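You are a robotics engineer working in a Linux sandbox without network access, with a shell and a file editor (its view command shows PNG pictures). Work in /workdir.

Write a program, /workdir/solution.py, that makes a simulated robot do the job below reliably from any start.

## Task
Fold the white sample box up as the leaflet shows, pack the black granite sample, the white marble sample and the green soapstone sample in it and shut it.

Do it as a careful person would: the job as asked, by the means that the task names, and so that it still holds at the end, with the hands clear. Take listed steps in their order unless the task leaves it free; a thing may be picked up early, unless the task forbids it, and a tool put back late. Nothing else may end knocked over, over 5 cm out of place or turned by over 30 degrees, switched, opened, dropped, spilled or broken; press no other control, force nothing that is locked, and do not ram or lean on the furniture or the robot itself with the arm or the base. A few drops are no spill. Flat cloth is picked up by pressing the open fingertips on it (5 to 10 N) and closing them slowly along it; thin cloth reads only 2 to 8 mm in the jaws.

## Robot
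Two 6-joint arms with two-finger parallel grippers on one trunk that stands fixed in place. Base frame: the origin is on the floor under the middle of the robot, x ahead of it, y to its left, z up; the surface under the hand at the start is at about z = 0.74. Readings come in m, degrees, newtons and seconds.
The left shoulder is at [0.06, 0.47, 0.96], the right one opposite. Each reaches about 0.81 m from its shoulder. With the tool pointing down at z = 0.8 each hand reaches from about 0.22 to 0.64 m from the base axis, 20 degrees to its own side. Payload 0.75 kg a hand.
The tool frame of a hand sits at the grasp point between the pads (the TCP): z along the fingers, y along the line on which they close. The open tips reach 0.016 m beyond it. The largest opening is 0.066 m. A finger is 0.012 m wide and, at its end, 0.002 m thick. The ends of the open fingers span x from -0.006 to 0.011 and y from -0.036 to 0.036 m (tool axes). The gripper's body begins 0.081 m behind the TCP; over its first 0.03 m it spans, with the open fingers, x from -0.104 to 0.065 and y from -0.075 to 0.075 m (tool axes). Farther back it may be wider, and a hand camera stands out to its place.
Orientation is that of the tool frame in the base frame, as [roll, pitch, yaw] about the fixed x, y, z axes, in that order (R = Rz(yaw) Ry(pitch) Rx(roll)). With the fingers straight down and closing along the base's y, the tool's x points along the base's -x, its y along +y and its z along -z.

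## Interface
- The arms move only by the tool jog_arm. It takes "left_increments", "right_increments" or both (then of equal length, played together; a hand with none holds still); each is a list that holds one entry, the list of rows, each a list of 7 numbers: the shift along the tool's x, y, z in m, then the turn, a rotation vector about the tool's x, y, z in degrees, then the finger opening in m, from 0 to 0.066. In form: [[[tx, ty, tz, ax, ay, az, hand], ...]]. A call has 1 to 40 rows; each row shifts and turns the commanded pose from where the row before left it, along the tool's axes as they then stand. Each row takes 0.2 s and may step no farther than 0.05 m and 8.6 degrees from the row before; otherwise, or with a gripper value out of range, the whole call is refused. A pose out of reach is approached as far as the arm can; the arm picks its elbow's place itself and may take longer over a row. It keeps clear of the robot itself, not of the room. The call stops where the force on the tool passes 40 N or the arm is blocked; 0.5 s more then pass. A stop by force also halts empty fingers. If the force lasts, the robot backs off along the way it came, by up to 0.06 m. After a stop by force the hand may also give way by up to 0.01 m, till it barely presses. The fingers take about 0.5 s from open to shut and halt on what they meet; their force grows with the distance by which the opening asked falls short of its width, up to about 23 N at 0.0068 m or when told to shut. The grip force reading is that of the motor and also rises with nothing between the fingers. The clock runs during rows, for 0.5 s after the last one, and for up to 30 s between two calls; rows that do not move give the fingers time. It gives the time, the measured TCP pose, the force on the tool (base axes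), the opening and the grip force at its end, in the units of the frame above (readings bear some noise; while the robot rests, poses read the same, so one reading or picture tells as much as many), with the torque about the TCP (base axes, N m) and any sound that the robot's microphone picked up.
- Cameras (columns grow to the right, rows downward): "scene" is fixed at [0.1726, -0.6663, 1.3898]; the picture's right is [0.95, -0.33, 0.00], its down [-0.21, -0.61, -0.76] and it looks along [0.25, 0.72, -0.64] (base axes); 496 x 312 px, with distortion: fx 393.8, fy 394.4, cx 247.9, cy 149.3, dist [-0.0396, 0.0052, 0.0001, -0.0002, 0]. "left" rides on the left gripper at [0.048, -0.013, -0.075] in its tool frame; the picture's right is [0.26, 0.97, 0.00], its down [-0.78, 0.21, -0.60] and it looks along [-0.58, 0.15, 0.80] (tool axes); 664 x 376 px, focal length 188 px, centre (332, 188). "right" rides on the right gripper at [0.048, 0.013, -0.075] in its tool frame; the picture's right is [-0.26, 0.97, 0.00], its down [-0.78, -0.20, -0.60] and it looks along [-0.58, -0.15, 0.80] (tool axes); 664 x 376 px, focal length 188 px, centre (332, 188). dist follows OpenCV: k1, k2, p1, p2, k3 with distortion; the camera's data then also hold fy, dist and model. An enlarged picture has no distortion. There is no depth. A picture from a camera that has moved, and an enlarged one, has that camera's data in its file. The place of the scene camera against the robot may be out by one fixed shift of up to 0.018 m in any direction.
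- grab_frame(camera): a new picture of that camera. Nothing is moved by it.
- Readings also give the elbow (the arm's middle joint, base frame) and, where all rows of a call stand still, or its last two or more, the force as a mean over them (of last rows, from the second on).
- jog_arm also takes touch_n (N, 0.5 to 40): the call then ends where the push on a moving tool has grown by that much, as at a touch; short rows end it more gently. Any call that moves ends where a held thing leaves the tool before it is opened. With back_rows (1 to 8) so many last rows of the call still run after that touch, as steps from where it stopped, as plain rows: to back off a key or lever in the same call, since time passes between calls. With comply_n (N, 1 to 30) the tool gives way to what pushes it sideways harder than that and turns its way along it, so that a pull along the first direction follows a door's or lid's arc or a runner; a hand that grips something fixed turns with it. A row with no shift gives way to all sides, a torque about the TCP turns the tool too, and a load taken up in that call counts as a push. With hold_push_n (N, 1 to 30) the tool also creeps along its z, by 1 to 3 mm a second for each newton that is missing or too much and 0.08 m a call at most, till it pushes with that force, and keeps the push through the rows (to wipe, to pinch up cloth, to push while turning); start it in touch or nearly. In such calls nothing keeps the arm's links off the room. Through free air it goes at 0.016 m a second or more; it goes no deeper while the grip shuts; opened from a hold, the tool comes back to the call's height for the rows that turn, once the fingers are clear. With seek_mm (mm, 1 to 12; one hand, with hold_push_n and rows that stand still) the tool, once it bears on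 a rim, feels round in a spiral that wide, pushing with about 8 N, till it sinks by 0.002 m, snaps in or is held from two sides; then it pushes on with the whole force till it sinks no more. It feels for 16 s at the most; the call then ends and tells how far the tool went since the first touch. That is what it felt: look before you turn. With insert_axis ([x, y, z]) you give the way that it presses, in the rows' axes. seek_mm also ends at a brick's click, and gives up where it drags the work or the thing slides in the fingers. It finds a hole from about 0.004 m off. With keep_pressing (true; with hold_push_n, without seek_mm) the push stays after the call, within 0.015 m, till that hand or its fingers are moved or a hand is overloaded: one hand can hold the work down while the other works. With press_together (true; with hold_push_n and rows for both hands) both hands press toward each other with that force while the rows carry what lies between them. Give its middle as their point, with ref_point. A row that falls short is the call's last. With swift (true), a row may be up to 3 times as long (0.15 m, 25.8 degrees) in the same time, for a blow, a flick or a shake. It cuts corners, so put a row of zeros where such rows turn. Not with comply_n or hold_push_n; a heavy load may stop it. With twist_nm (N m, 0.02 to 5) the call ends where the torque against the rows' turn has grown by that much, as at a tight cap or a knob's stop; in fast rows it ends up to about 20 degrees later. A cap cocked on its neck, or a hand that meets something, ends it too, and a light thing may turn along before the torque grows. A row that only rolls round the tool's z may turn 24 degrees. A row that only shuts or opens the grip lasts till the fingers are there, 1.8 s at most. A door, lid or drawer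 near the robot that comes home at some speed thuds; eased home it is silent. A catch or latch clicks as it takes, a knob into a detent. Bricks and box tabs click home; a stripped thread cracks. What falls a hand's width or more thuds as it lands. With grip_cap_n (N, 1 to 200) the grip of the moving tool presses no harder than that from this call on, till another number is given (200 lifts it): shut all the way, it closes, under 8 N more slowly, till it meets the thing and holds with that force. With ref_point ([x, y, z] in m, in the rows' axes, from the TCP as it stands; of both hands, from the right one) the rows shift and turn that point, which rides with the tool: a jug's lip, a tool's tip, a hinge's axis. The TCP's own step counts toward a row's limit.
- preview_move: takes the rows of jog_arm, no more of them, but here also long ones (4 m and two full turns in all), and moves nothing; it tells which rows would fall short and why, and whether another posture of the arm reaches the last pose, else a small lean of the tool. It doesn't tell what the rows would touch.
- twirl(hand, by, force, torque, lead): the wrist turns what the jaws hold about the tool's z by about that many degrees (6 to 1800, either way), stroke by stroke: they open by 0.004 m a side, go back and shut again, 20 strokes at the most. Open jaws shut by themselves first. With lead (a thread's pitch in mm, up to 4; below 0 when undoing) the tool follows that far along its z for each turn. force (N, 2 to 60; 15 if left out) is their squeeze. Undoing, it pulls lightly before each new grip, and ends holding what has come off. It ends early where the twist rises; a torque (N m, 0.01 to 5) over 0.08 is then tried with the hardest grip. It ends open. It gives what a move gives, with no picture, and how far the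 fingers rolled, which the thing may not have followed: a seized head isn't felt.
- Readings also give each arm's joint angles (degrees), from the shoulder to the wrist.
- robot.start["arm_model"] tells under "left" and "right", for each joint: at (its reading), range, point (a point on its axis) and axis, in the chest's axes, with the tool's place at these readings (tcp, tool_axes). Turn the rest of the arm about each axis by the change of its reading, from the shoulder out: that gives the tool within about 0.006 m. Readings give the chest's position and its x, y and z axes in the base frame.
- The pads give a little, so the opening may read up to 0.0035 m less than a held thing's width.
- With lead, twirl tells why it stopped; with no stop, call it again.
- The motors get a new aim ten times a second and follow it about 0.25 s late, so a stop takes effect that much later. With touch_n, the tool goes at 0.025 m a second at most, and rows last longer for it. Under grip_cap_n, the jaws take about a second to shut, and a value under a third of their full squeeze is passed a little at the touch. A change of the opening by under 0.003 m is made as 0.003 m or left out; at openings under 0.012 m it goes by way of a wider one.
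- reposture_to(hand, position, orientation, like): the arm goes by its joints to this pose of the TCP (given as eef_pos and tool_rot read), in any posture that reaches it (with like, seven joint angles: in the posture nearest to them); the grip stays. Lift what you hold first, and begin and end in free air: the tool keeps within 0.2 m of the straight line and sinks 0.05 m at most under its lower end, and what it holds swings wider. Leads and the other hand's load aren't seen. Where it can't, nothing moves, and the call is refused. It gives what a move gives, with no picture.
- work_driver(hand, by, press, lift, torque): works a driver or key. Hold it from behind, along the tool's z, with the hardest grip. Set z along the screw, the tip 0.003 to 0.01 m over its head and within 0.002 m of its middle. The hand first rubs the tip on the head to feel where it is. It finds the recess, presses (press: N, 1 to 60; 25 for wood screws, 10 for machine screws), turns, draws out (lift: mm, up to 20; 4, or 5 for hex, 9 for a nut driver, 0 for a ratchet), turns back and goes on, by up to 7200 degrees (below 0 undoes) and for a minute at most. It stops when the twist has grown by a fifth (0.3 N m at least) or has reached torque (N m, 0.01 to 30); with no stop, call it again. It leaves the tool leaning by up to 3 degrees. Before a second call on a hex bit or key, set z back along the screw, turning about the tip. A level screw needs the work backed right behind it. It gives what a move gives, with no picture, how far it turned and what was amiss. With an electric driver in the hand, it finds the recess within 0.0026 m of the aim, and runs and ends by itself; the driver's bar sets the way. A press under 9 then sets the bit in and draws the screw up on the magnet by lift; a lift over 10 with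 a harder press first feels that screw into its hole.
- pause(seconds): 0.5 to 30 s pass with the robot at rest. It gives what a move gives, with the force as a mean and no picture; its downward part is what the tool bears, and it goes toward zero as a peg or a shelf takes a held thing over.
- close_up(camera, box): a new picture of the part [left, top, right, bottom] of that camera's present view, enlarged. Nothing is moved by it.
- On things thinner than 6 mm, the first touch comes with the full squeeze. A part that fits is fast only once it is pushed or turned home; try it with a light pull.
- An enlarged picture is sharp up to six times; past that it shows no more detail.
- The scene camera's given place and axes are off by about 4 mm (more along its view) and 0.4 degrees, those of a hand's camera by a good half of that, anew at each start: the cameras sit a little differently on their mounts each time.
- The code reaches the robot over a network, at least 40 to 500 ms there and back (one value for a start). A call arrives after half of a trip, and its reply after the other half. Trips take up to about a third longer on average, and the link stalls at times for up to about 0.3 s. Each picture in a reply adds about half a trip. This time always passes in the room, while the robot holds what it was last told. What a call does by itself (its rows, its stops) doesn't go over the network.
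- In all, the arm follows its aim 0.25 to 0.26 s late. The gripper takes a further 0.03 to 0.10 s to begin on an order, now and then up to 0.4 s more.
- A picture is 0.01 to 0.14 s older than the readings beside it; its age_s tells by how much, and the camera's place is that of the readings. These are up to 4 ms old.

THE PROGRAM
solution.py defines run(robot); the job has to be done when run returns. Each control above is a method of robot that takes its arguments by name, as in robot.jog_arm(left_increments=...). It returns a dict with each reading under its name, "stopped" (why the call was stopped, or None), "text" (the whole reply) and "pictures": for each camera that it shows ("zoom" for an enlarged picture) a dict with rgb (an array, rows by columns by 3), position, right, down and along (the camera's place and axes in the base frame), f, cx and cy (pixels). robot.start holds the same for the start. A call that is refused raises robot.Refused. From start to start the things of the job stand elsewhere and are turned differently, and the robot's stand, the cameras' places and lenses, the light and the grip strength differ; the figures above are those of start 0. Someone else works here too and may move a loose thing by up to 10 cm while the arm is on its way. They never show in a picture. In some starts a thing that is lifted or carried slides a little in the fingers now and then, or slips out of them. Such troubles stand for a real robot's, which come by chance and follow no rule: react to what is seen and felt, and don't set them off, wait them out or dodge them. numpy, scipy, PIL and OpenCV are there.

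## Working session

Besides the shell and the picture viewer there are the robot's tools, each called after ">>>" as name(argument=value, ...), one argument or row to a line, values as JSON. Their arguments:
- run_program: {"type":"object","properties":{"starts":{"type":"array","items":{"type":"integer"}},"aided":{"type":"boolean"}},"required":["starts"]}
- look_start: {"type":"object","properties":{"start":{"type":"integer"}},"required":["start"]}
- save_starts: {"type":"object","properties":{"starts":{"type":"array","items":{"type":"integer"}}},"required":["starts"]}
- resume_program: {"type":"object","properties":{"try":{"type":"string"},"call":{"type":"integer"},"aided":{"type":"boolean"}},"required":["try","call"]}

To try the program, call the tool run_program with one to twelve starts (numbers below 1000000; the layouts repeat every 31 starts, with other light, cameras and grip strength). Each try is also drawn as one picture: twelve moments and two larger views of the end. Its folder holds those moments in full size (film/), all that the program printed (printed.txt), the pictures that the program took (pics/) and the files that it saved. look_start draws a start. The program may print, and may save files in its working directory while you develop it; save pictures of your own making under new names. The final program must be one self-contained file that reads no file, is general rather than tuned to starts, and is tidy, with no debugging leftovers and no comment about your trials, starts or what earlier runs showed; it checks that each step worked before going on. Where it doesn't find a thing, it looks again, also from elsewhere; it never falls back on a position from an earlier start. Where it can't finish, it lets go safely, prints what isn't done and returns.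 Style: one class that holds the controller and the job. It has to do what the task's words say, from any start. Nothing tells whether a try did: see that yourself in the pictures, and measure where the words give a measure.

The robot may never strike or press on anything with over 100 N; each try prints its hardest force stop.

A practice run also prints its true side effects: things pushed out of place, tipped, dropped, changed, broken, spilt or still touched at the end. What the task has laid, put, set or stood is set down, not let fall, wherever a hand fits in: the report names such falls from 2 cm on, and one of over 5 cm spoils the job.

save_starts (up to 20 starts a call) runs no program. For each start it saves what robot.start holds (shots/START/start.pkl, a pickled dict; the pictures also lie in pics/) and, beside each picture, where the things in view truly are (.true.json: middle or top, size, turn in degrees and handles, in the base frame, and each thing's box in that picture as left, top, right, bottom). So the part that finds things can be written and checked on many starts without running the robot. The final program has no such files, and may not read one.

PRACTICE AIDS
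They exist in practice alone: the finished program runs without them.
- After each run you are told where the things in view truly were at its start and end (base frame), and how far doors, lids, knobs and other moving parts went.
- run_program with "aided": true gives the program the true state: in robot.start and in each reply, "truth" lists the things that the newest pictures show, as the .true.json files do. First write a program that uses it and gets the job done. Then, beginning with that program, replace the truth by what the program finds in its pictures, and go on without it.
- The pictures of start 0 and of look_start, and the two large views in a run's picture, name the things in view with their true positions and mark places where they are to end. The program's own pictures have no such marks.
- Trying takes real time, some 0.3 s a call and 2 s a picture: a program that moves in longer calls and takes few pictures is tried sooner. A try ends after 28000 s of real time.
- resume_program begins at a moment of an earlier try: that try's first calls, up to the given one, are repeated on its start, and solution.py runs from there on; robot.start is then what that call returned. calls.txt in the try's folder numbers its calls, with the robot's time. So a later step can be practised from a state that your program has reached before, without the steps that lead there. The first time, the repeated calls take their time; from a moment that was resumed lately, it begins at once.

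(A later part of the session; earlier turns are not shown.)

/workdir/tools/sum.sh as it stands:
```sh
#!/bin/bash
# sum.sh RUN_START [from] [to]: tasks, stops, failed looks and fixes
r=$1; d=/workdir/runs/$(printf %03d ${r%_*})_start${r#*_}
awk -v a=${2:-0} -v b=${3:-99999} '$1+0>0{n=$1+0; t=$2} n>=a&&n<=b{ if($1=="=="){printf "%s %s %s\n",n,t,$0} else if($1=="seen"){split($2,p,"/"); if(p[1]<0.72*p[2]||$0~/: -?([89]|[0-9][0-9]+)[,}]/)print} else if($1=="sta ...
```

>>> run_program(
  starts=[3,20,31,12,5,8,10,14],
  aided=true,
)

```text
start 3: the program ran to its end; ended at 1125 s after 464 calls; force stops 1, the hardest at 40 N; side effects: none; picture: runs/053_start3/film.png
truly, at the start (base frame, m): white sample box middle [0.405, 0.0, 0.741], turned -9.0 degrees; black granite sample middle [0.312, 0.329, 0.749], turned -43.0 degrees; white sample box inside top [0.405, 0.001, 0.743], turned -9.0 degrees; white marble sample middle [0.494, 0.339, 0.749], turned -98.0 degrees; green soapstone sample middle [0.366, -0.353, 0.749], turned -104.0 degrees; white sample box lid flap middle [0.448, 0.264, 0.741], turned to 0.0 degrees (shut 90.0, open 0.0); white sample box lid middle [0.434, 0.181, 0.741], turned to 0.0 degrees (shut 90.0, open 0.0); white sample box left lid wing middle [0.312, 0.203, 0.741], turned to 0.0 degrees (shut 90.0, open 0.0); white sample box left front ear middle [0.257, -0.074, 0.741], turned to -0.0 degrees (shut 90.0, open 0.0); white sample box left side middle [0.272, 0.021, 0.741], turned to 0.0 degrees (shut 90.0, open 0.0); white sample box front wall middle [0.39, -0.093, 0.741], turned to -0.0 degrees (shut 90.0, open 0.0); white sample box wall top middle [0.386, -0.119, 0.741], turned to -0.0 degrees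 (shut 90.0, open 0.0); white sample box inner wall middle [0.382, -0.144, 0.741], turned to 0.0 degrees (shut 90.0, open 0.0); white sample box back wall middle [0.42, 0.093, 0.741], turned to -0.0 degrees (shut 90.0, open 0.0); white sample box left back ear middle [0.288, 0.114, 0.741], turned to 0.0 degrees (shut 90.0, open 0.0); leaflet middle [0.698, 0.13, 0.873], turned -97.0 degrees
truly, at the end (base frame, m): white sample box inside top [0.399, -0.011, 0.743], turned 13.0 degrees; white sample box wall top middle [0.416, -0.079, 0.786], turned to 91.2 degrees (shut 90.0, open 0.0); white sample box front wall middle [0.416, -0.083, 0.764], turned to 89.3 degrees (shut 90.0, open 0.0); white sample box back wall middle [0.383, 0.057, 0.764], turned to 89.3 degrees (shut 90.0, open 0.0); white sample box lid flap middle [0.414, -0.072, 0.762], turned to 86.5 degrees (shut 90.0, open 0.0); white sample box left side middle [0.291, -0.038, 0.764], turned to 89.7 degrees (shut 90.0, open 0.0); white sample box lid middle [0.398, -0.007, 0.783], turned to 93.5 degrees (shut 90.0, open 0.0); white sample box right side middle [0.508, 0.013, 0.764], turned to 89.5 degrees (shut 90.0, open 0.0); leaflet middle [0.698, 0.13, 0.873], turned -97.0 degrees
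truly, parts that move: white sample box lid flap turns from 90 (shut) to 0 (open) degrees: 0 at the start, 0 to 125.1 on the way, 86.5 at the end; white sample box lid turns from 90 (shut) to 0 (open) degrees: 0 at the start, -1.8 to 93.5 on the way, 93.5 at the end; white sample box left lid wing turns from 90 (shut) to 0 (open) degrees: 0 at the start, 0 to 172 on the way, 90 at the end; white sample box left front ear turns from 90 (shut) to 0 (open) degrees: -0 at the start, -40.1 to 159.7 on the way, 89.6 at the end; white sample box left side turns from 90 (shut) to 0 (open) degrees: 0 at the start, 0 to 149 on the way, 89.7 at the end; white sample box front wall turns from 90 (shut) to 0 (open) degrees: -0 at the start, -0.1 to 91.3 on the way, 89.3 at the end; white sample box wall top turns from 90 (shut) to 0 (open) degrees: -0 at the start, -0 to 97.2 on the way, 91.2 at the end; white sample box inner wall turns from 90 (shut) to 0 (open) degrees: 0 at the start, 0 to 102.5 on the way, 87.9 at the end
FIX 460 [ 1.4 15.2  0.2] {}
The box is folded, packed and shut.

start 20: the program ran to its end; ended at 1364 s after 482 calls; force stops 2, the hardest at 40 N; side effects: none; picture: runs/053_start20/film.png
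truly, at the start (base frame, m): white sample box middle [0.396, 0.148, 0.741], turned 177.0 degrees; black granite sample middle [0.333, 0.367, 0.749], turned -150.0 degrees; white sample box inside top [0.396, 0.146, 0.743], turned 177.0 degrees; white marble sample middle [0.608, 0.275, 0.749], turned 126.0 degrees; green soapstone sample middle [0.339, -0.402, 0.749], turned -141.0 degrees; white sample box lid middle [0.387, -0.036, 0.741], turned to -0.0 degrees (shut 90.0, open 0.0); white sample box right lid wing middle [0.263, -0.033, 0.741], turned to 0.0 degrees (shut 90.0, open 0.0); white sample box lid flap middle [0.383, -0.12, 0.741], turned to 0.0 degrees (shut 90.0, open 0.0); white sample box back wall middle [0.391, 0.053, 0.741], turned to -0.0 degrees (shut 90.0, open 0.0); white sample box inner wall middle [0.402, 0.293, 0.741], turned to 0.0 degrees (shut 90.0, open 0.0); white sample box wall top middle [0.401, 0.268, 0.741], turned to -0.0 degrees (shut 90.0, open 0.0); white sample box right back ear middle [0.257, 0.06, 0.741], turned to 0.0 degrees (shut 90.0, open 0.0); white sample box front wall middle [0.4, 0.242, 0.741], turned to -0.0 degrees (shut 90.0, open 0.0); white sample box left lid wing middle [0.511, -0.044, 0.741], turned to 0.0 degrees (shut 90.0, open 0.0); white sample box left front ear middle [0.534, 0.238, 0.741], turned to -0.0 degrees (shut 90.0, open 0.0); white sample box left back ear middle [0.525, 0.048, 0.741], turned to 0.0 degrees (shut 90.0, open 0.0)
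truly, at the end (base frame, m): white sample box inside top [0.384, 0.05, 0.743], turned 179.0 degrees; white sample box wall top middle [0.385, 0.12, 0.787], turned to 90.0 degrees (shut 90.0, open 0.0); white sample box front wall middle [0.385, 0.124, 0.764], turned to 89.3 degrees (shut 90.0, open 0.0); white sample box inner wall middle [0.385, 0.117, 0.764], turned to 89.1 degrees (shut 90.0, open 0.0); white sample box lid flap middle [0.385, 0.112, 0.764], turned to 85.3 degrees (shut 90.0, open 0.0); white sample box lid middle [0.384, 0.045, 0.784], turned to 94.3 degrees (shut 90.0, open 0.0); white sample box right side middle [0.272, 0.053, 0.764], turned to 89.7 degrees (shut 90.0, open 0.0); white sample box right lid wing middle [0.278, 0.048, 0.767], turned to 92.6 degrees (shut 90.0, open 0.0); white sample box back wall middle [0.383, -0.021, 0.764], turned to 87.4 degrees (shut 90.0, open 0.0); white sample box left side middle [0.496, 0.051, 0.764], turned to 89.7 degrees (shut 90.0, open 0.0)
truly, parts that move: white sample box lid turns from 90 (shut) to 0 (open) degrees: -0 at the start, -1.5 to 94.3 on the way, 94.3 at the end; white sample box right lid wing turns from 90 (shut) to 0 (open) degrees: 0 at the start, 0 to 172 on the way, 92.6 at the end; white sample box lid flap turns from 90 (shut) to 0 (open) degrees: 0 at the start, 0 to 130.7 on the way, 85.3 at the end; white sample box back wall turns from 90 (shut) to 0 (open) degrees: -0 at the start, -0.2 to 90.7 on the way, 87.4 at the end; white sample box inner wall turns from 90 (shut) to 0 (open) degrees: 0 at the start, 0 to 109.8 on the way, 89.1 at the end; white sample box wall top turns from 90 (shut) to 0 (open) degrees: -0 at the start, -0 to 97.7 on the way, 90 at the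 end; white sample box right back ear turns from 90 (shut) to 0 (open) degrees: 0 at the start, -55.5 to 172 on the way, 90.1 at the end; white sample box front wall turns from 90 (shut) to 0 (open) degrees: -0 at the start, -0.1 to 91.4 on the way, 89.3 at the end
The box is folded, packed and shut.

start 31: the program ran to its end; ended at 1154 s after 429 calls; force stops 2, the hardest at 40 N; side effects: none; picture: runs/053_start31/film.png
truly, at the start (base frame, m): white sample box middle [0.371, 0.058, 0.741], turned -141.0 degrees; black granite sample middle [0.372, 0.325, 0.749], turned -87.0 degrees; white sample box inside top [0.372, 0.057, 0.743], turned -141.0 degrees; white marble sample middle [0.488, 0.417, 0.749], turned -115.0 degrees; green soapstone sample middle [0.522, -0.314, 0.749], turned -177.0 degrees; white sample box right back ear middle [0.326, -0.099, 0.741], turned to 0.0 degrees (shut 90.0, open 0.0); white sample box back wall middle [0.431, -0.015, 0.741], turned to -0.0 degrees (shut 90.0, open 0.0); white sample box right side middle [0.267, -0.026, 0.741], turned to 0.0 degrees (shut 90.0, open 0.0); white sample box right lid wing middle [0.392, -0.164, 0.741], turned to 0.0 degrees (shut 90.0, open 0.0); white sample box lid middle [0.487, -0.084, 0.741], turned to -0.0 degrees (shut 90.0, open 0.0); white sample box right front ear middle [0.206, 0.049, 0.741], turned to -0.0 degrees (shut 90.0, open 0.0); white sample box front wall middle [0.312, 0.132, 0.741], turned to -0.0 degrees (shut 90.0, open 0.0); white sample box lid flap middle [0.54, -0.15, 0.741], turned to 0.0 degrees (shut 90.0, open 0.0); white sample box left front ear middle [0.414, 0.218, 0.741], turned to -0.0 degrees (shut 90.0,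 open 0.0); white sample box wall top middle [0.295, 0.152, 0.741], turned to -0.0 degrees (shut 90.0, open 0.0); white sample box left back ear middle [0.534, 0.07, 0.741], turned to 0.0 degrees (shut 90.0, open 0.0)
truly, at the end (base frame, m): white sample box inside top [0.426, 0.05, 0.743], turned 174.0 degrees; white sample box wall top middle [0.433, 0.12, 0.787], turned to 80.8 degrees (shut 90.0, open 0.0); white sample box front wall middle [0.433, 0.123, 0.764], turned to 89.4 degrees (shut 90.0, open 0.0); white sample box inner wall middle [0.433, 0.116, 0.766], turned to 98.1 degrees (shut 90.0, open 0.0); white sample box right side middle [0.315, 0.063, 0.764], turned to 89.6 degrees (shut 90.0, open 0.0); white sample box right lid wing middle [0.32, 0.058, 0.766], turned to 92.9 degrees (shut 90.0, open 0.0); white sample box lid middle [0.425, 0.045, 0.783], turned to 94.6 degrees (shut 90.0, open 0.0); white sample box back wall middle [0.419, -0.02, 0.764], turned to 88.0 degrees (shut 90.0, open 0.0); white sample box left side middle [0.537, 0.04, 0.764], turned to 89.6 degrees (shut 90.0, open 0.0)
truly, parts that move: white sample box right back ear turns from 90 (shut) to 0 (open) degrees: 0 at the start, -41.2 to 172 on the way, 90.4 at the end; white sample box back wall turns from 90 (shut) to 0 (open) degrees: -0 at the start, -0.3 to 90.6 on the way, 88 at the end; white sample box right side turns from 90 (shut) to 0 (open) degrees: 0 at the start, 0 to 149.6 on the way, 89.6 at the end; white sample box right lid wing turns from 90 (shut) to 0 (open) degrees: 0 at the start, 0 to 172 on the way, 92.9 at the end; white sample box lid turns from 90 (shut) to 0 (open) degrees: -0 at the start, -1.5 to 94.6 on the way, 94.6 at the end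; white sample box right front ear turns from 90 (shut) to 0 (open) degrees: -0 at the start, -41.2 to 157.5 on the way, 89.6 at the end; white sample box front wall turns from 90 (shut) to 0 (open) degrees: -0 at the start, -0.1 to 93 on the way, 89.4 at the end; white sample box lid flap turns from 90 (shut) to 0 (open) degrees: 0 at the start, 0 to 115.9 on the way, 85.2 at the end
The box is folded, packed and shut.

start 12: the program ran to its end; ended at 870 s after 369 calls; force stops 7, the hardest at 45 N; side effects: none; picture: runs/053_start12/film.png
truly, at the start (base frame, m): white sample box middle [0.39, 0.095, 0.741], turned 156.0 degrees; black granite sample middle [0.523, 0.269, 0.749], turned -42.0 degrees; white sample box inside top [0.389, 0.093, 0.743], turned 156.0 degrees; white marble sample middle [0.372, 0.442, 0.749], turned 45.0 degrees; green soapstone sample middle [0.37, -0.454, 0.749], turned 88.0 degrees; white sample box back wall middle [0.352, 0.008, 0.741], turned to -0.0 degrees (shut 90.0, open 0.0); white sample box lid middle [0.317, -0.073, 0.741], turned to -0.0 degrees (shut 90.0, open 0.0); white sample box left lid wing middle [0.429, -0.126, 0.741], turned to 0.0 degrees (shut 90.0, open 0.0); white sample box left back ear middle [0.475, -0.045, 0.741], turned to 0.0 degrees (shut 90.0, open 0.0); white sample box lid flap middle [0.283, -0.151, 0.741], turned to 0.0 degrees (shut 90.0, open 0.0); white sample box right lid wing middle [0.202, -0.026, 0.741], turned to 0.0 degrees (shut 90.0, open 0.0); white sample box right back ear middle [0.23, 0.063, 0.741], turned to 0.0 degrees (shut 90.0, open 0.0); white sample box left side middle [0.513, 0.041, 0.741], turned to 0.0 degrees (shut 90.0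, open 0.0); white sample box inner wall middle [0.448, 0.228, 0.741], turned to 0.0 degrees (shut 90.0, open 0.0); white sample box right side middle [0.267, 0.148, 0.741], turned to 0.0 degrees (shut 90.0, open 0.0); white sample box wall top middle [0.438, 0.205, 0.741], turned to -0.0 degrees (shut 90.0, open 0.0)
truly, at the end (base frame, m): white sample box middle [0.389, -0.057, 0.742], turned -178.0 degrees; black granite sample middle [0.523, 0.269, 0.749], turned -42.0 degrees; white sample box inside top [0.39, -0.059, 0.743], turned -178.0 degrees; white marble sample middle [0.372, 0.442, 0.749], turned 45.0 degrees; green soapstone sample middle [0.37, -0.454, 0.749], turned 88.0 degrees; white sample box lid flap middle [0.399, -0.325, 0.742], turned to 0.0 degrees (shut 90.0, open 0.0); white sample box right lid wing middle [0.273, -0.248, 0.742], turned to 0.9 degrees (shut 90.0, open 0.0); white sample box lid middle [0.396, -0.24, 0.741], turned to 0.0 degrees (shut 90.0, open 0.0); white sample box right back ear middle [0.303, -0.128, 0.767], turned to 91.1 degrees (shut 90.0, open 0.0); white sample box back wall middle [0.393, -0.151, 0.741], turned to -0.0 degrees (shut 90.0, open 0.0); white sample box left lid wing middle [0.52, -0.238, 0.742], turned to 0.1 degrees (shut 90.0, open 0.0); white sample box left back ear middle [0.483, -0.122, 0.768], turned to 90.5 degrees (shut 90.0, open 0.0); white sample box right side middle [0.275, -0.061, 0.764], turned to 82.1 degrees (shut 90.0, open 0.0); white sample box wall top middle [0.386, 0.042, 0.781], turned to 23.4 degrees (shut 90.0, open 0.0); white sample box inner wall middle [0.386, 0.025, 0.796], turned to 69.7 degrees (shut 90.0, open 0.0); white sample box front wall middle [0.386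, 0.028, 0.76], turned to 53.0 degrees (shut 90.0, open 0.0)
truly, parts that move: white sample box back wall turns from 90 (shut) to 0 (open) degrees: -0 at the start, -0.6 to 0.5 on the way, -0 at the end; white sample box lid turns from 90 (shut) to 0 (open) degrees: -0 at the start, -0.1 to 0.2 on the way, 0 at the end; white sample box left lid wing turns from 90 (shut) to 0 (open) degrees: 0 at the start, 0 to 0.1 on the way, 0.1 at the end; white sample box left back ear turns from 90 (shut) to 0 (open) degrees: 0 at the start, -31.8 to 172 on the way, 90.5 at the end; white sample box lid flap turns from 90 (shut) to 0 (open) degrees: 0 at the start, 0 to 0 on the way, 0 at the end; white sample box right lid wing turns from 90 (shut) to 0 (open) degrees: 0 at the start, 0 to 0.9 on the way, 0.9 at the end; white sample box right back ear turns from 90 (shut) to 0 (open) degrees: 0 at the start, -43.9 to 172 on the way, 91.1 at the end; white sample box left side turns from 90 (shut) to 0 (open) degrees: 0 at the start, 0 to 148.7 on the way, 78.9 at the end
Not done: lock the front wall, fold the wings and the flap, pack the samples, shut the lid (the left hand cannot reach along its way).

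start 5: the program ran to its end; ended at 878 s after 337 calls; force stops 7, the hardest at 40 N; side effects: none; picture: runs/053_start5/film.png
truly, at the start (base frame, m): white sample box middle [0.368, 0.093, 0.741], turned 157.0 degrees; black granite sample middle [0.432, 0.345, 0.749], turned 49.0 degrees; white sample box inside top [0.368, 0.091, 0.743], turned 157.0 degrees; white marble sample middle [0.498, 0.464, 0.749], turned 51.0 degrees; green soapstone sample middle [0.437, -0.265, 0.749], turned 76.0 degrees; white sample box inner wall middle [0.425, 0.227, 0.741], turned to 0.0 degrees (shut 90.0, open 0.0); white sample box back wall middle [0.332, 0.006, 0.741], turned to -0.0 degrees (shut 90.0, open 0.0); white sample box right front ear middle [0.282, 0.234, 0.741], turned to -0.0 degrees (shut 90.0, open 0.0); white sample box lid middle [0.297, -0.076, 0.741], turned to 0.0 degrees (shut 90.0, open 0.0); white sample box wall top middle [0.415, 0.203, 0.741], turned to -0.0 degrees (shut 90.0, open 0.0); white sample box front wall middle [0.405, 0.18, 0.741], turned to -0.0 degrees (shut 90.0, open 0.0); white sample box right back ear middle [0.209, 0.058, 0.741], turned to 0.0 degrees (shut 90.0, open 0.0); white sample box right lid wing middle [0.182, -0.031, 0.741], turned to 0.0 degrees (shut 90.0, open 0.0); white sample box lid flap middle [0.265, -0.154, 0.741], turned to 0.0 degrees (shut 90.0, open 0.0); white sample box right side middle [0.245, 0.145, 0.741], turned to 0.0 degrees (shut 90.0, open 0.0); white sample box left lid wing middle [0.411, -0.127, 0.741], turned to 0.0 degrees (shut 90.0, open 0.0)
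truly, at the end (base frame, m): white sample box middle [0.435, 0.094, 0.742], turned 174.0 degrees; black granite sample middle [0.432, 0.345, 0.749], turned 49.0 degrees; white sample box inside top [0.435, 0.092, 0.743], turned 174.0 degrees; white marble sample middle [0.498, 0.464, 0.749], turned 51.0 degrees; green soapstone sample middle [0.437, -0.265, 0.749], turned 76.0 degrees; white sample box inner wall middle [0.445, 0.183, 0.804], turned to 24.6 degrees (shut 90.0, open 0.0); white sample box right front ear middle [0.355, 0.176, 0.769], turned to 80.0 degrees (shut 90.0, open 0.0); white sample box wall top middle [0.446, 0.192, 0.781], turned to 38.0 degrees (shut 90.0, open 0.0); white sample box lid flap middle [0.405, -0.173, 0.741], turned to 0.0 degrees (shut 90.0, open 0.0); white sample box front wall middle [0.444, 0.179, 0.759], turned to 52.2 degrees (shut 90.0, open 0.0); white sample box right side middle [0.32, 0.107, 0.764], turned to 78.9 degrees (shut 90.0, open 0.0); white sample box left front ear middle [0.534, 0.158, 0.772], turned to 77.2 degrees (shut 90.0, open 0.0); white sample box lid middle [0.414, -0.088, 0.741], turned to 0.0 degrees (shut 90.0, open 0.0); white sample box right lid wing middle [0.291, -0.077, 0.742], turned to 0.2 degrees (shut 90.0, open 0.0); white sample box right back ear middle [0.337, 0.037, 0.768], turned to 91.6 degrees (shut 90.0, open 0.0); white sample box left lid wing middle [0.537, -0.105, 0.742], turned to 0.0 degrees (shut 90.0, open 0.0)
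truly, parts that move: white sample box inner wall turns from 90 (shut) to 0 (open) degrees: 0 at the start, -0.1 to 49.9 on the way, 24.6 at the end; white sample box back wall turns from 90 (shut) to 0 (open) degrees: -0 at the start, -0.1 to 0.2 on the way, -0 at the end; white sample box right front ear turns from 90 (shut) to 0 (open) degrees: -0 at the start, -40.9 to 156.4 on the way, 80 at the end; white sample box lid turns from 90 (shut) to 0 (open) degrees: 0 at the start, -0.2 to 0.1 on the way, 0 at the end; white sample box wall top turns from 90 (shut) to 0 (open) degrees: -0 at the start, -0 to 69.6 on the way, 38 at the end; white sample box front wall turns from 90 (shut) to 0 (open) degrees: -0 at the start, -0.1 to 91.3 on the way, 52.2 at the end; white sample box right back ear turns from 90 (shut) to 0 (open) degrees: 0 at the start, -40.9 to 172 on the way, 91.6 at the end; white sample box right lid wing turns from 90 (shut) to 0 (open) degrees: 0 at the start, 0 to 0.2 on the way, 0.2 at the end
FIX 218 [-1.3 -2.1  0.1] {'front': 26, 'top': -37}
Not done: lock the front wall, fold the wings and the flap, pack the samples, shut the lid (failed to tuck the inner wall down).

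start 8: the program ran to its end; ended at 1231 s after 482 calls; force stops 1, the hardest at 40 N; side effects: none; picture: runs/053_start8/film.png
truly, at the start (base frame, m): white sample box middle [0.346, 0.047, 0.741], turned -168.0 degrees; black granite sample middle [0.344, 0.432, 0.749], turned 77.0 degrees; white sample box inside top [0.346, 0.045, 0.743], turned -168.0 degrees; white marble sample middle [0.45, 0.277, 0.749], turned 104.0 degrees; green soapstone sample middle [0.393, -0.403, 0.749], turned 17.0 degrees; white sample box back wall middle [0.365, -0.045, 0.741], turned to -0.0 degrees (shut 90.0, open 0.0); white sample box lid middle [0.384, -0.132, 0.741], turned to -0.0 degrees (shut 90.0, open 0.0); white sample box right back ear middle [0.234, -0.073, 0.741], turned to 0.0 degrees (shut 90.0, open 0.0); white sample box right lid wing middle [0.263, -0.161, 0.741], turned to 0.0 degrees (shut 90.0, open 0.0); white sample box right side middle [0.214, 0.019, 0.741], turned to 0.0 degrees (shut 90.0, open 0.0); white sample box left back ear middle [0.496, -0.016, 0.741], turned to 0.0 degrees (shut 90.0, open 0.0); white sample box lid flap middle [0.402, -0.215, 0.741], turned to 0.0 degrees (shut 90.0, open 0.0); white sample box left lid wing middle [0.506, -0.109, 0.741], turned to 0.0 degrees (shut 90.0, open 0.0); white sample box left side middle [0.477, 0.075, 0.741], turned to 0.0 degrees (shut 90.0, open 0.0); white sample box front wall middle [0.326, 0.139, 0.741], turned to -0.0 degrees (shut 90.0, open 0.0); white sample box inner wall middle [0.315, 0.189, 0.741], turned to 0.0 degrees (shut 90.0, open 0.0)
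truly, at the end (base frame, m): white sample box inside top [0.363, -0.005, 0.743], turned -173.0 degrees; white sample box wall top middle [0.354, 0.065, 0.787], turned to 83.7 degrees (shut 90.0, open 0.0); white sample box back wall middle [0.371, -0.075, 0.764], turned to 87.4 degrees (shut 90.0, open 0.0); white sample box front wall middle [0.354, 0.068, 0.764], turned to 89.4 degrees (shut 90.0, open 0.0); white sample box inner wall middle [0.355, 0.061, 0.765], turned to 95.4 degrees (shut 90.0, open 0.0); white sample box lid flap middle [0.355, 0.056, 0.762], turned to 84.2 degrees (shut 90.0, open 0.0); white sample box lid middle [0.363, -0.01, 0.783], turned to 95.4 degrees (shut 90.0, open 0.0); white sample box right lid wing middle [0.257, -0.021, 0.766], turned to 90.5 degrees (shut 90.0, open 0.0); white sample box right side middle [0.252, -0.017, 0.764], turned to 89.7 degrees (shut 90.0, open 0.0); white sample box left side middle [0.473, 0.01, 0.764], turned to 89.7 degrees (shut 90.0, open 0.0)
truly, parts that move: white sample box back wall turns from 90 (shut) to 0 (open) degrees: -0 at the start, -0.6 to 90.6 on the way, 87.4 at the end; white sample box lid turns from 90 (shut) to 0 (open) degrees: -0 at the start, -1.6 to 95.4 on the way, 95.4 at the end; white sample box right back ear turns from 90 (shut) to 0 (open) degrees: 0 at the start, -36.9 to 172 on the way, 89.6 at the end; white sample box right lid wing turns from 90 (shut) to 0 (open) degrees: 0 at the start, 0 to 172 on the way, 90.5 at the end; white sample box right side turns from 90 (shut) to 0 (open) degrees: 0 at the start, 0 to 150.3 on the way, 89.7 at the end; white sample box left back ear turns from 90 (shut) to 0 (open) degrees: 0 at the start, -29.1 to 172 on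 the way, 89.6 at the end; white sample box lid flap turns from 90 (shut) to 0 (open) degrees: 0 at the start, 0 to 131.8 on the way, 84.2 at the end; white sample box left lid wing turns from 90 (shut) to 0 (open) degrees: 0 at the start, 0 to 172 on the way, 91.9 at the end
The box is folded, packed and shut.

start 10: the program ran to its end; ended at 1201 s after 472 calls; force stops 1, the hardest at 40 N; side effects: none; picture: runs/053_start10/film.png
truly, at the start (base frame, m): white sample box middle [0.314, 0.192, 0.741], turned -156.0 degrees; black granite sample middle [0.49, 0.372, 0.749], turned -78.0 degrees; white sample box inside top [0.315, 0.19, 0.743], turned -156.0 degrees; white marble sample middle [0.284, 0.488, 0.749], turned 171.0 degrees; green soapstone sample middle [0.428, -0.228, 0.749], turned -144.0 degrees; white sample box right back ear middle [0.231, 0.051, 0.741], turned to 0.0 degrees (shut 90.0, open 0.0); white sample box right lid wing middle [0.278, -0.029, 0.741], turned to 0.0 degrees (shut 90.0, open 0.0); white sample box back wall middle [0.353, 0.106, 0.741], turned to -0.0 degrees (shut 90.0, open 0.0); white sample box lid middle [0.39, 0.025, 0.741], turned to -0.0 degrees (shut 90.0, open 0.0); white sample box right side middle [0.192, 0.136, 0.741], turned to 0.0 degrees (shut 90.0, open 0.0); white sample box lid flap middle [0.425, -0.052, 0.741], turned to 0.0 degrees (shut 90.0, open 0.0); white sample box left lid wing middle [0.504, 0.074, 0.741], turned to 0.0 degrees (shut 90.0, open 0.0); white sample box left back ear middle [0.475, 0.162, 0.741], turned to 0.0 degrees (shut 90.0, open 0.0); white sample box front wall middle [0.275, 0.277, 0.741], turned to -0.0 degrees (shut 90.0,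 open 0.0); white sample box left side middle [0.436, 0.247, 0.741], turned to 0.0 degrees (shut 90.0, open 0.0); white sample box wall top middle [0.264, 0.301, 0.741], turned to -0.0 degrees (shut 90.0, open 0.0)
truly, at the end (base frame, m): white sample box inside top [0.327, 0.1, 0.743], turned -152.0 degrees; white sample box wall top middle [0.294, 0.162, 0.787], turned to 90.0 degrees (shut 90.0, open 0.0); white sample box front wall middle [0.292, 0.165, 0.764], turned to 89.3 degrees (shut 90.0, open 0.0); white sample box lid flap middle [0.298, 0.155, 0.765], turned to 85.8 degrees (shut 90.0, open 0.0); white sample box left side middle [0.425, 0.154, 0.764], turned to 89.4 degrees (shut 90.0, open 0.0); white sample box left lid wing middle [0.422, 0.147, 0.768], turned to 93.8 degrees (shut 90.0, open 0.0); white sample box lid middle [0.329, 0.096, 0.785], turned to 93.8 degrees (shut 90.0, open 0.0); white sample box right lid wing middle [0.234, 0.048, 0.768], turned to 90.8 degrees (shut 90.0, open 0.0); white sample box back wall middle [0.36, 0.038, 0.764], turned to 87.5 degrees (shut 90.0, open 0.0); white sample box right side middle [0.227, 0.05, 0.764], turned to 89.4 degrees (shut 90.0, open 0.0); leaflet middle [0.715, 0.193, 0.873], turned -105.0 degrees
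truly, parts that move: white sample box right back ear turns from 90 (shut) to 0 (open) degrees: 0 at the start, -46.8 to 172 on the way, 89.4 at the end; white sample box right lid wing turns from 90 (shut) to 0 (open) degrees: 0 at the start, 0 to 172 on the way, 90.8 at the end; white sample box back wall turns from 90 (shut) to 0 (open) degrees: -0 at the start, -0.5 to 90.6 on the way, 87.5 at the end; white sample box lid turns from 90 (shut) to 0 (open) degrees: -0 at the start, -1.7 to 93.8 on the way, 93.8 at the end; white sample box right side turns from 90 (shut) to 0 (open) degrees: 0 at the start, 0 to 150.9 on the way, 89.4 at the end; white sample box lid flap turns from 90 (shut) to 0 (open) degrees: 0 at the start, 0 to 125.1 on the way, 85.8 at the end; white sample box left lid wing turns from 90 (shut) to 0 (open) degrees: 0 at the start, 0 to 172 on the way, 93.8 at the end; white sample box left back ear turns from 90 (shut) to 0 (open) degrees: 0 at the start, -39.4 to 172 on the way, 89.4 at the end
The box is folded, packed and shut.

start 14: the program ran to its end; ended at 1072 s after 450 calls; force stops 1, the hardest at 40 N; side effects: none; picture: runs/053_start14/film.png
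truly, at the start (base frame, m): white sample box middle [0.42, 0.112, 0.741], turned 155.0 degrees; black granite sample middle [0.318, 0.325, 0.749], turned -14.0 degrees; white sample box inside top [0.42, 0.111, 0.743], turned 155.0 degrees; white marble sample middle [0.629, 0.296, 0.749], turned 39.0 degrees; green soapstone sample middle [0.403, -0.268, 0.749], turned 126.0 degrees; white sample box right front ear middle [0.34, 0.257, 0.741], turned to -0.0 degrees (shut 90.0, open 0.0); white sample box inner wall middle [0.482, 0.244, 0.741], turned to 0.0 degrees (shut 90.0, open 0.0); white sample box wall top middle [0.472, 0.221, 0.741], turned to -0.0 degrees (shut 90.0, open 0.0); white sample box front wall middle [0.461, 0.197, 0.741], turned to -0.0 degrees (shut 90.0, open 0.0); white sample box right side middle [0.299, 0.169, 0.741], turned to 0.0 degrees (shut 90.0, open 0.0); white sample box right back ear middle [0.259, 0.085, 0.741], turned to 0.0 degrees (shut 90.0, open 0.0); white sample box lid middle [0.342, -0.054, 0.741], turned to -0.0 degrees (shut 90.0, open 0.0); white sample box right lid wing middle [0.229, -0.003, 0.741], turned to 0.0 degrees (shut 90.0, open 0.0); white sample box left front ear middle [0.583, 0.142, 0.741], turned to -0.0 degrees (shut 90.0, open 0.0); white sample box lid flap middle [0.306, -0.13, 0.741], turned to 0.0 degrees (shut 90.0, open 0.0); white sample box back wall middle [0.38, 0.027, 0.741], turned to -0.0 degrees (shut 90.0, open 0.0)
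truly, at the end (base frame, m): white sample box inside top [0.385, 0.098, 0.743], turned -167.0 degrees; white sample box wall top middle [0.369, 0.166, 0.787], turned to 90.2 degrees (shut 90.0, open 0.0); white sample box front wall middle [0.369, 0.17, 0.764], turned to 89.3 degrees (shut 90.0, open 0.0); white sample box inner wall middle [0.37, 0.163, 0.764], turned to 88.9 degrees (shut 90.0, open 0.0); white sample box lid middle [0.386, 0.093, 0.783], turned to 94.5 degrees (shut 90.0, open 0.0); white sample box left side middle [0.493, 0.124, 0.764], turned to 89.6 degrees (shut 90.0, open 0.0); white sample box right side middle [0.276, 0.075, 0.764], turned to 89.6 degrees (shut 90.0, open 0.0); white sample box right lid wing middle [0.281, 0.072, 0.766], turned to 88.4 degrees (shut 90.0, open 0.0); white sample box back wall middle [0.4, 0.029, 0.764], turned to 88.1 degrees (shut 90.0, open 0.0)
truly, parts that move: white sample box right front ear turns from 90 (shut) to 0 (open) degrees: -0 at the start, -46.3 to 151.8 on the way, 89.6 at the end; white sample box inner wall turns from 90 (shut) to 0 (open) degrees: 0 at the start, -0.1 to 109.3 on the way, 88.9 at the end; white sample box wall top turns from 90 (shut) to 0 (open) degrees: -0 at the start, -0 to 97.4 on the way, 90.2 at the end; white sample box front wall turns from 90 (shut) to 0 (open) degrees: -0 at the start, -0.1 to 92.6 on the way, 89.3 at the end; white sample box right side turns from 90 (shut) to 0 (open) degrees: 0 at the start, 0 to 150.7 on the way, 89.6 at the end; white sample box right back ear turns from 90 (shut) to 0 (open) degrees: 0 at the start, -46.3 to 172 on the way, 89.4 at the end; white sample box lid turns from 90 (shut) to 0 (open) degrees: -0 at the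 start, -1.6 to 94.5 on the way, 94.5 at the end; white sample box right lid wing turns from 90 (shut) to 0 (open) degrees: 0 at the start, 0 to 172 on the way, 88.4 at the end
The box is folded, packed and shut.
```

```bash
cd /workdir && bash tools/sum.sh 053_start12 | cut -c1-220 | tail -60
```

```text
awk: fatal: cannot open file `/workdir/runs/043_startstart12/log.txt' for reading: No such file or directory
```

```bash
cd /workdir && bash tools/sum.sh 053_start5 | cut -c1-220 | tail -50
```

```text
awk: fatal: cannot open file `/workdir/runs/043_startstart5/log.txt' for reading: No such file or directory
```

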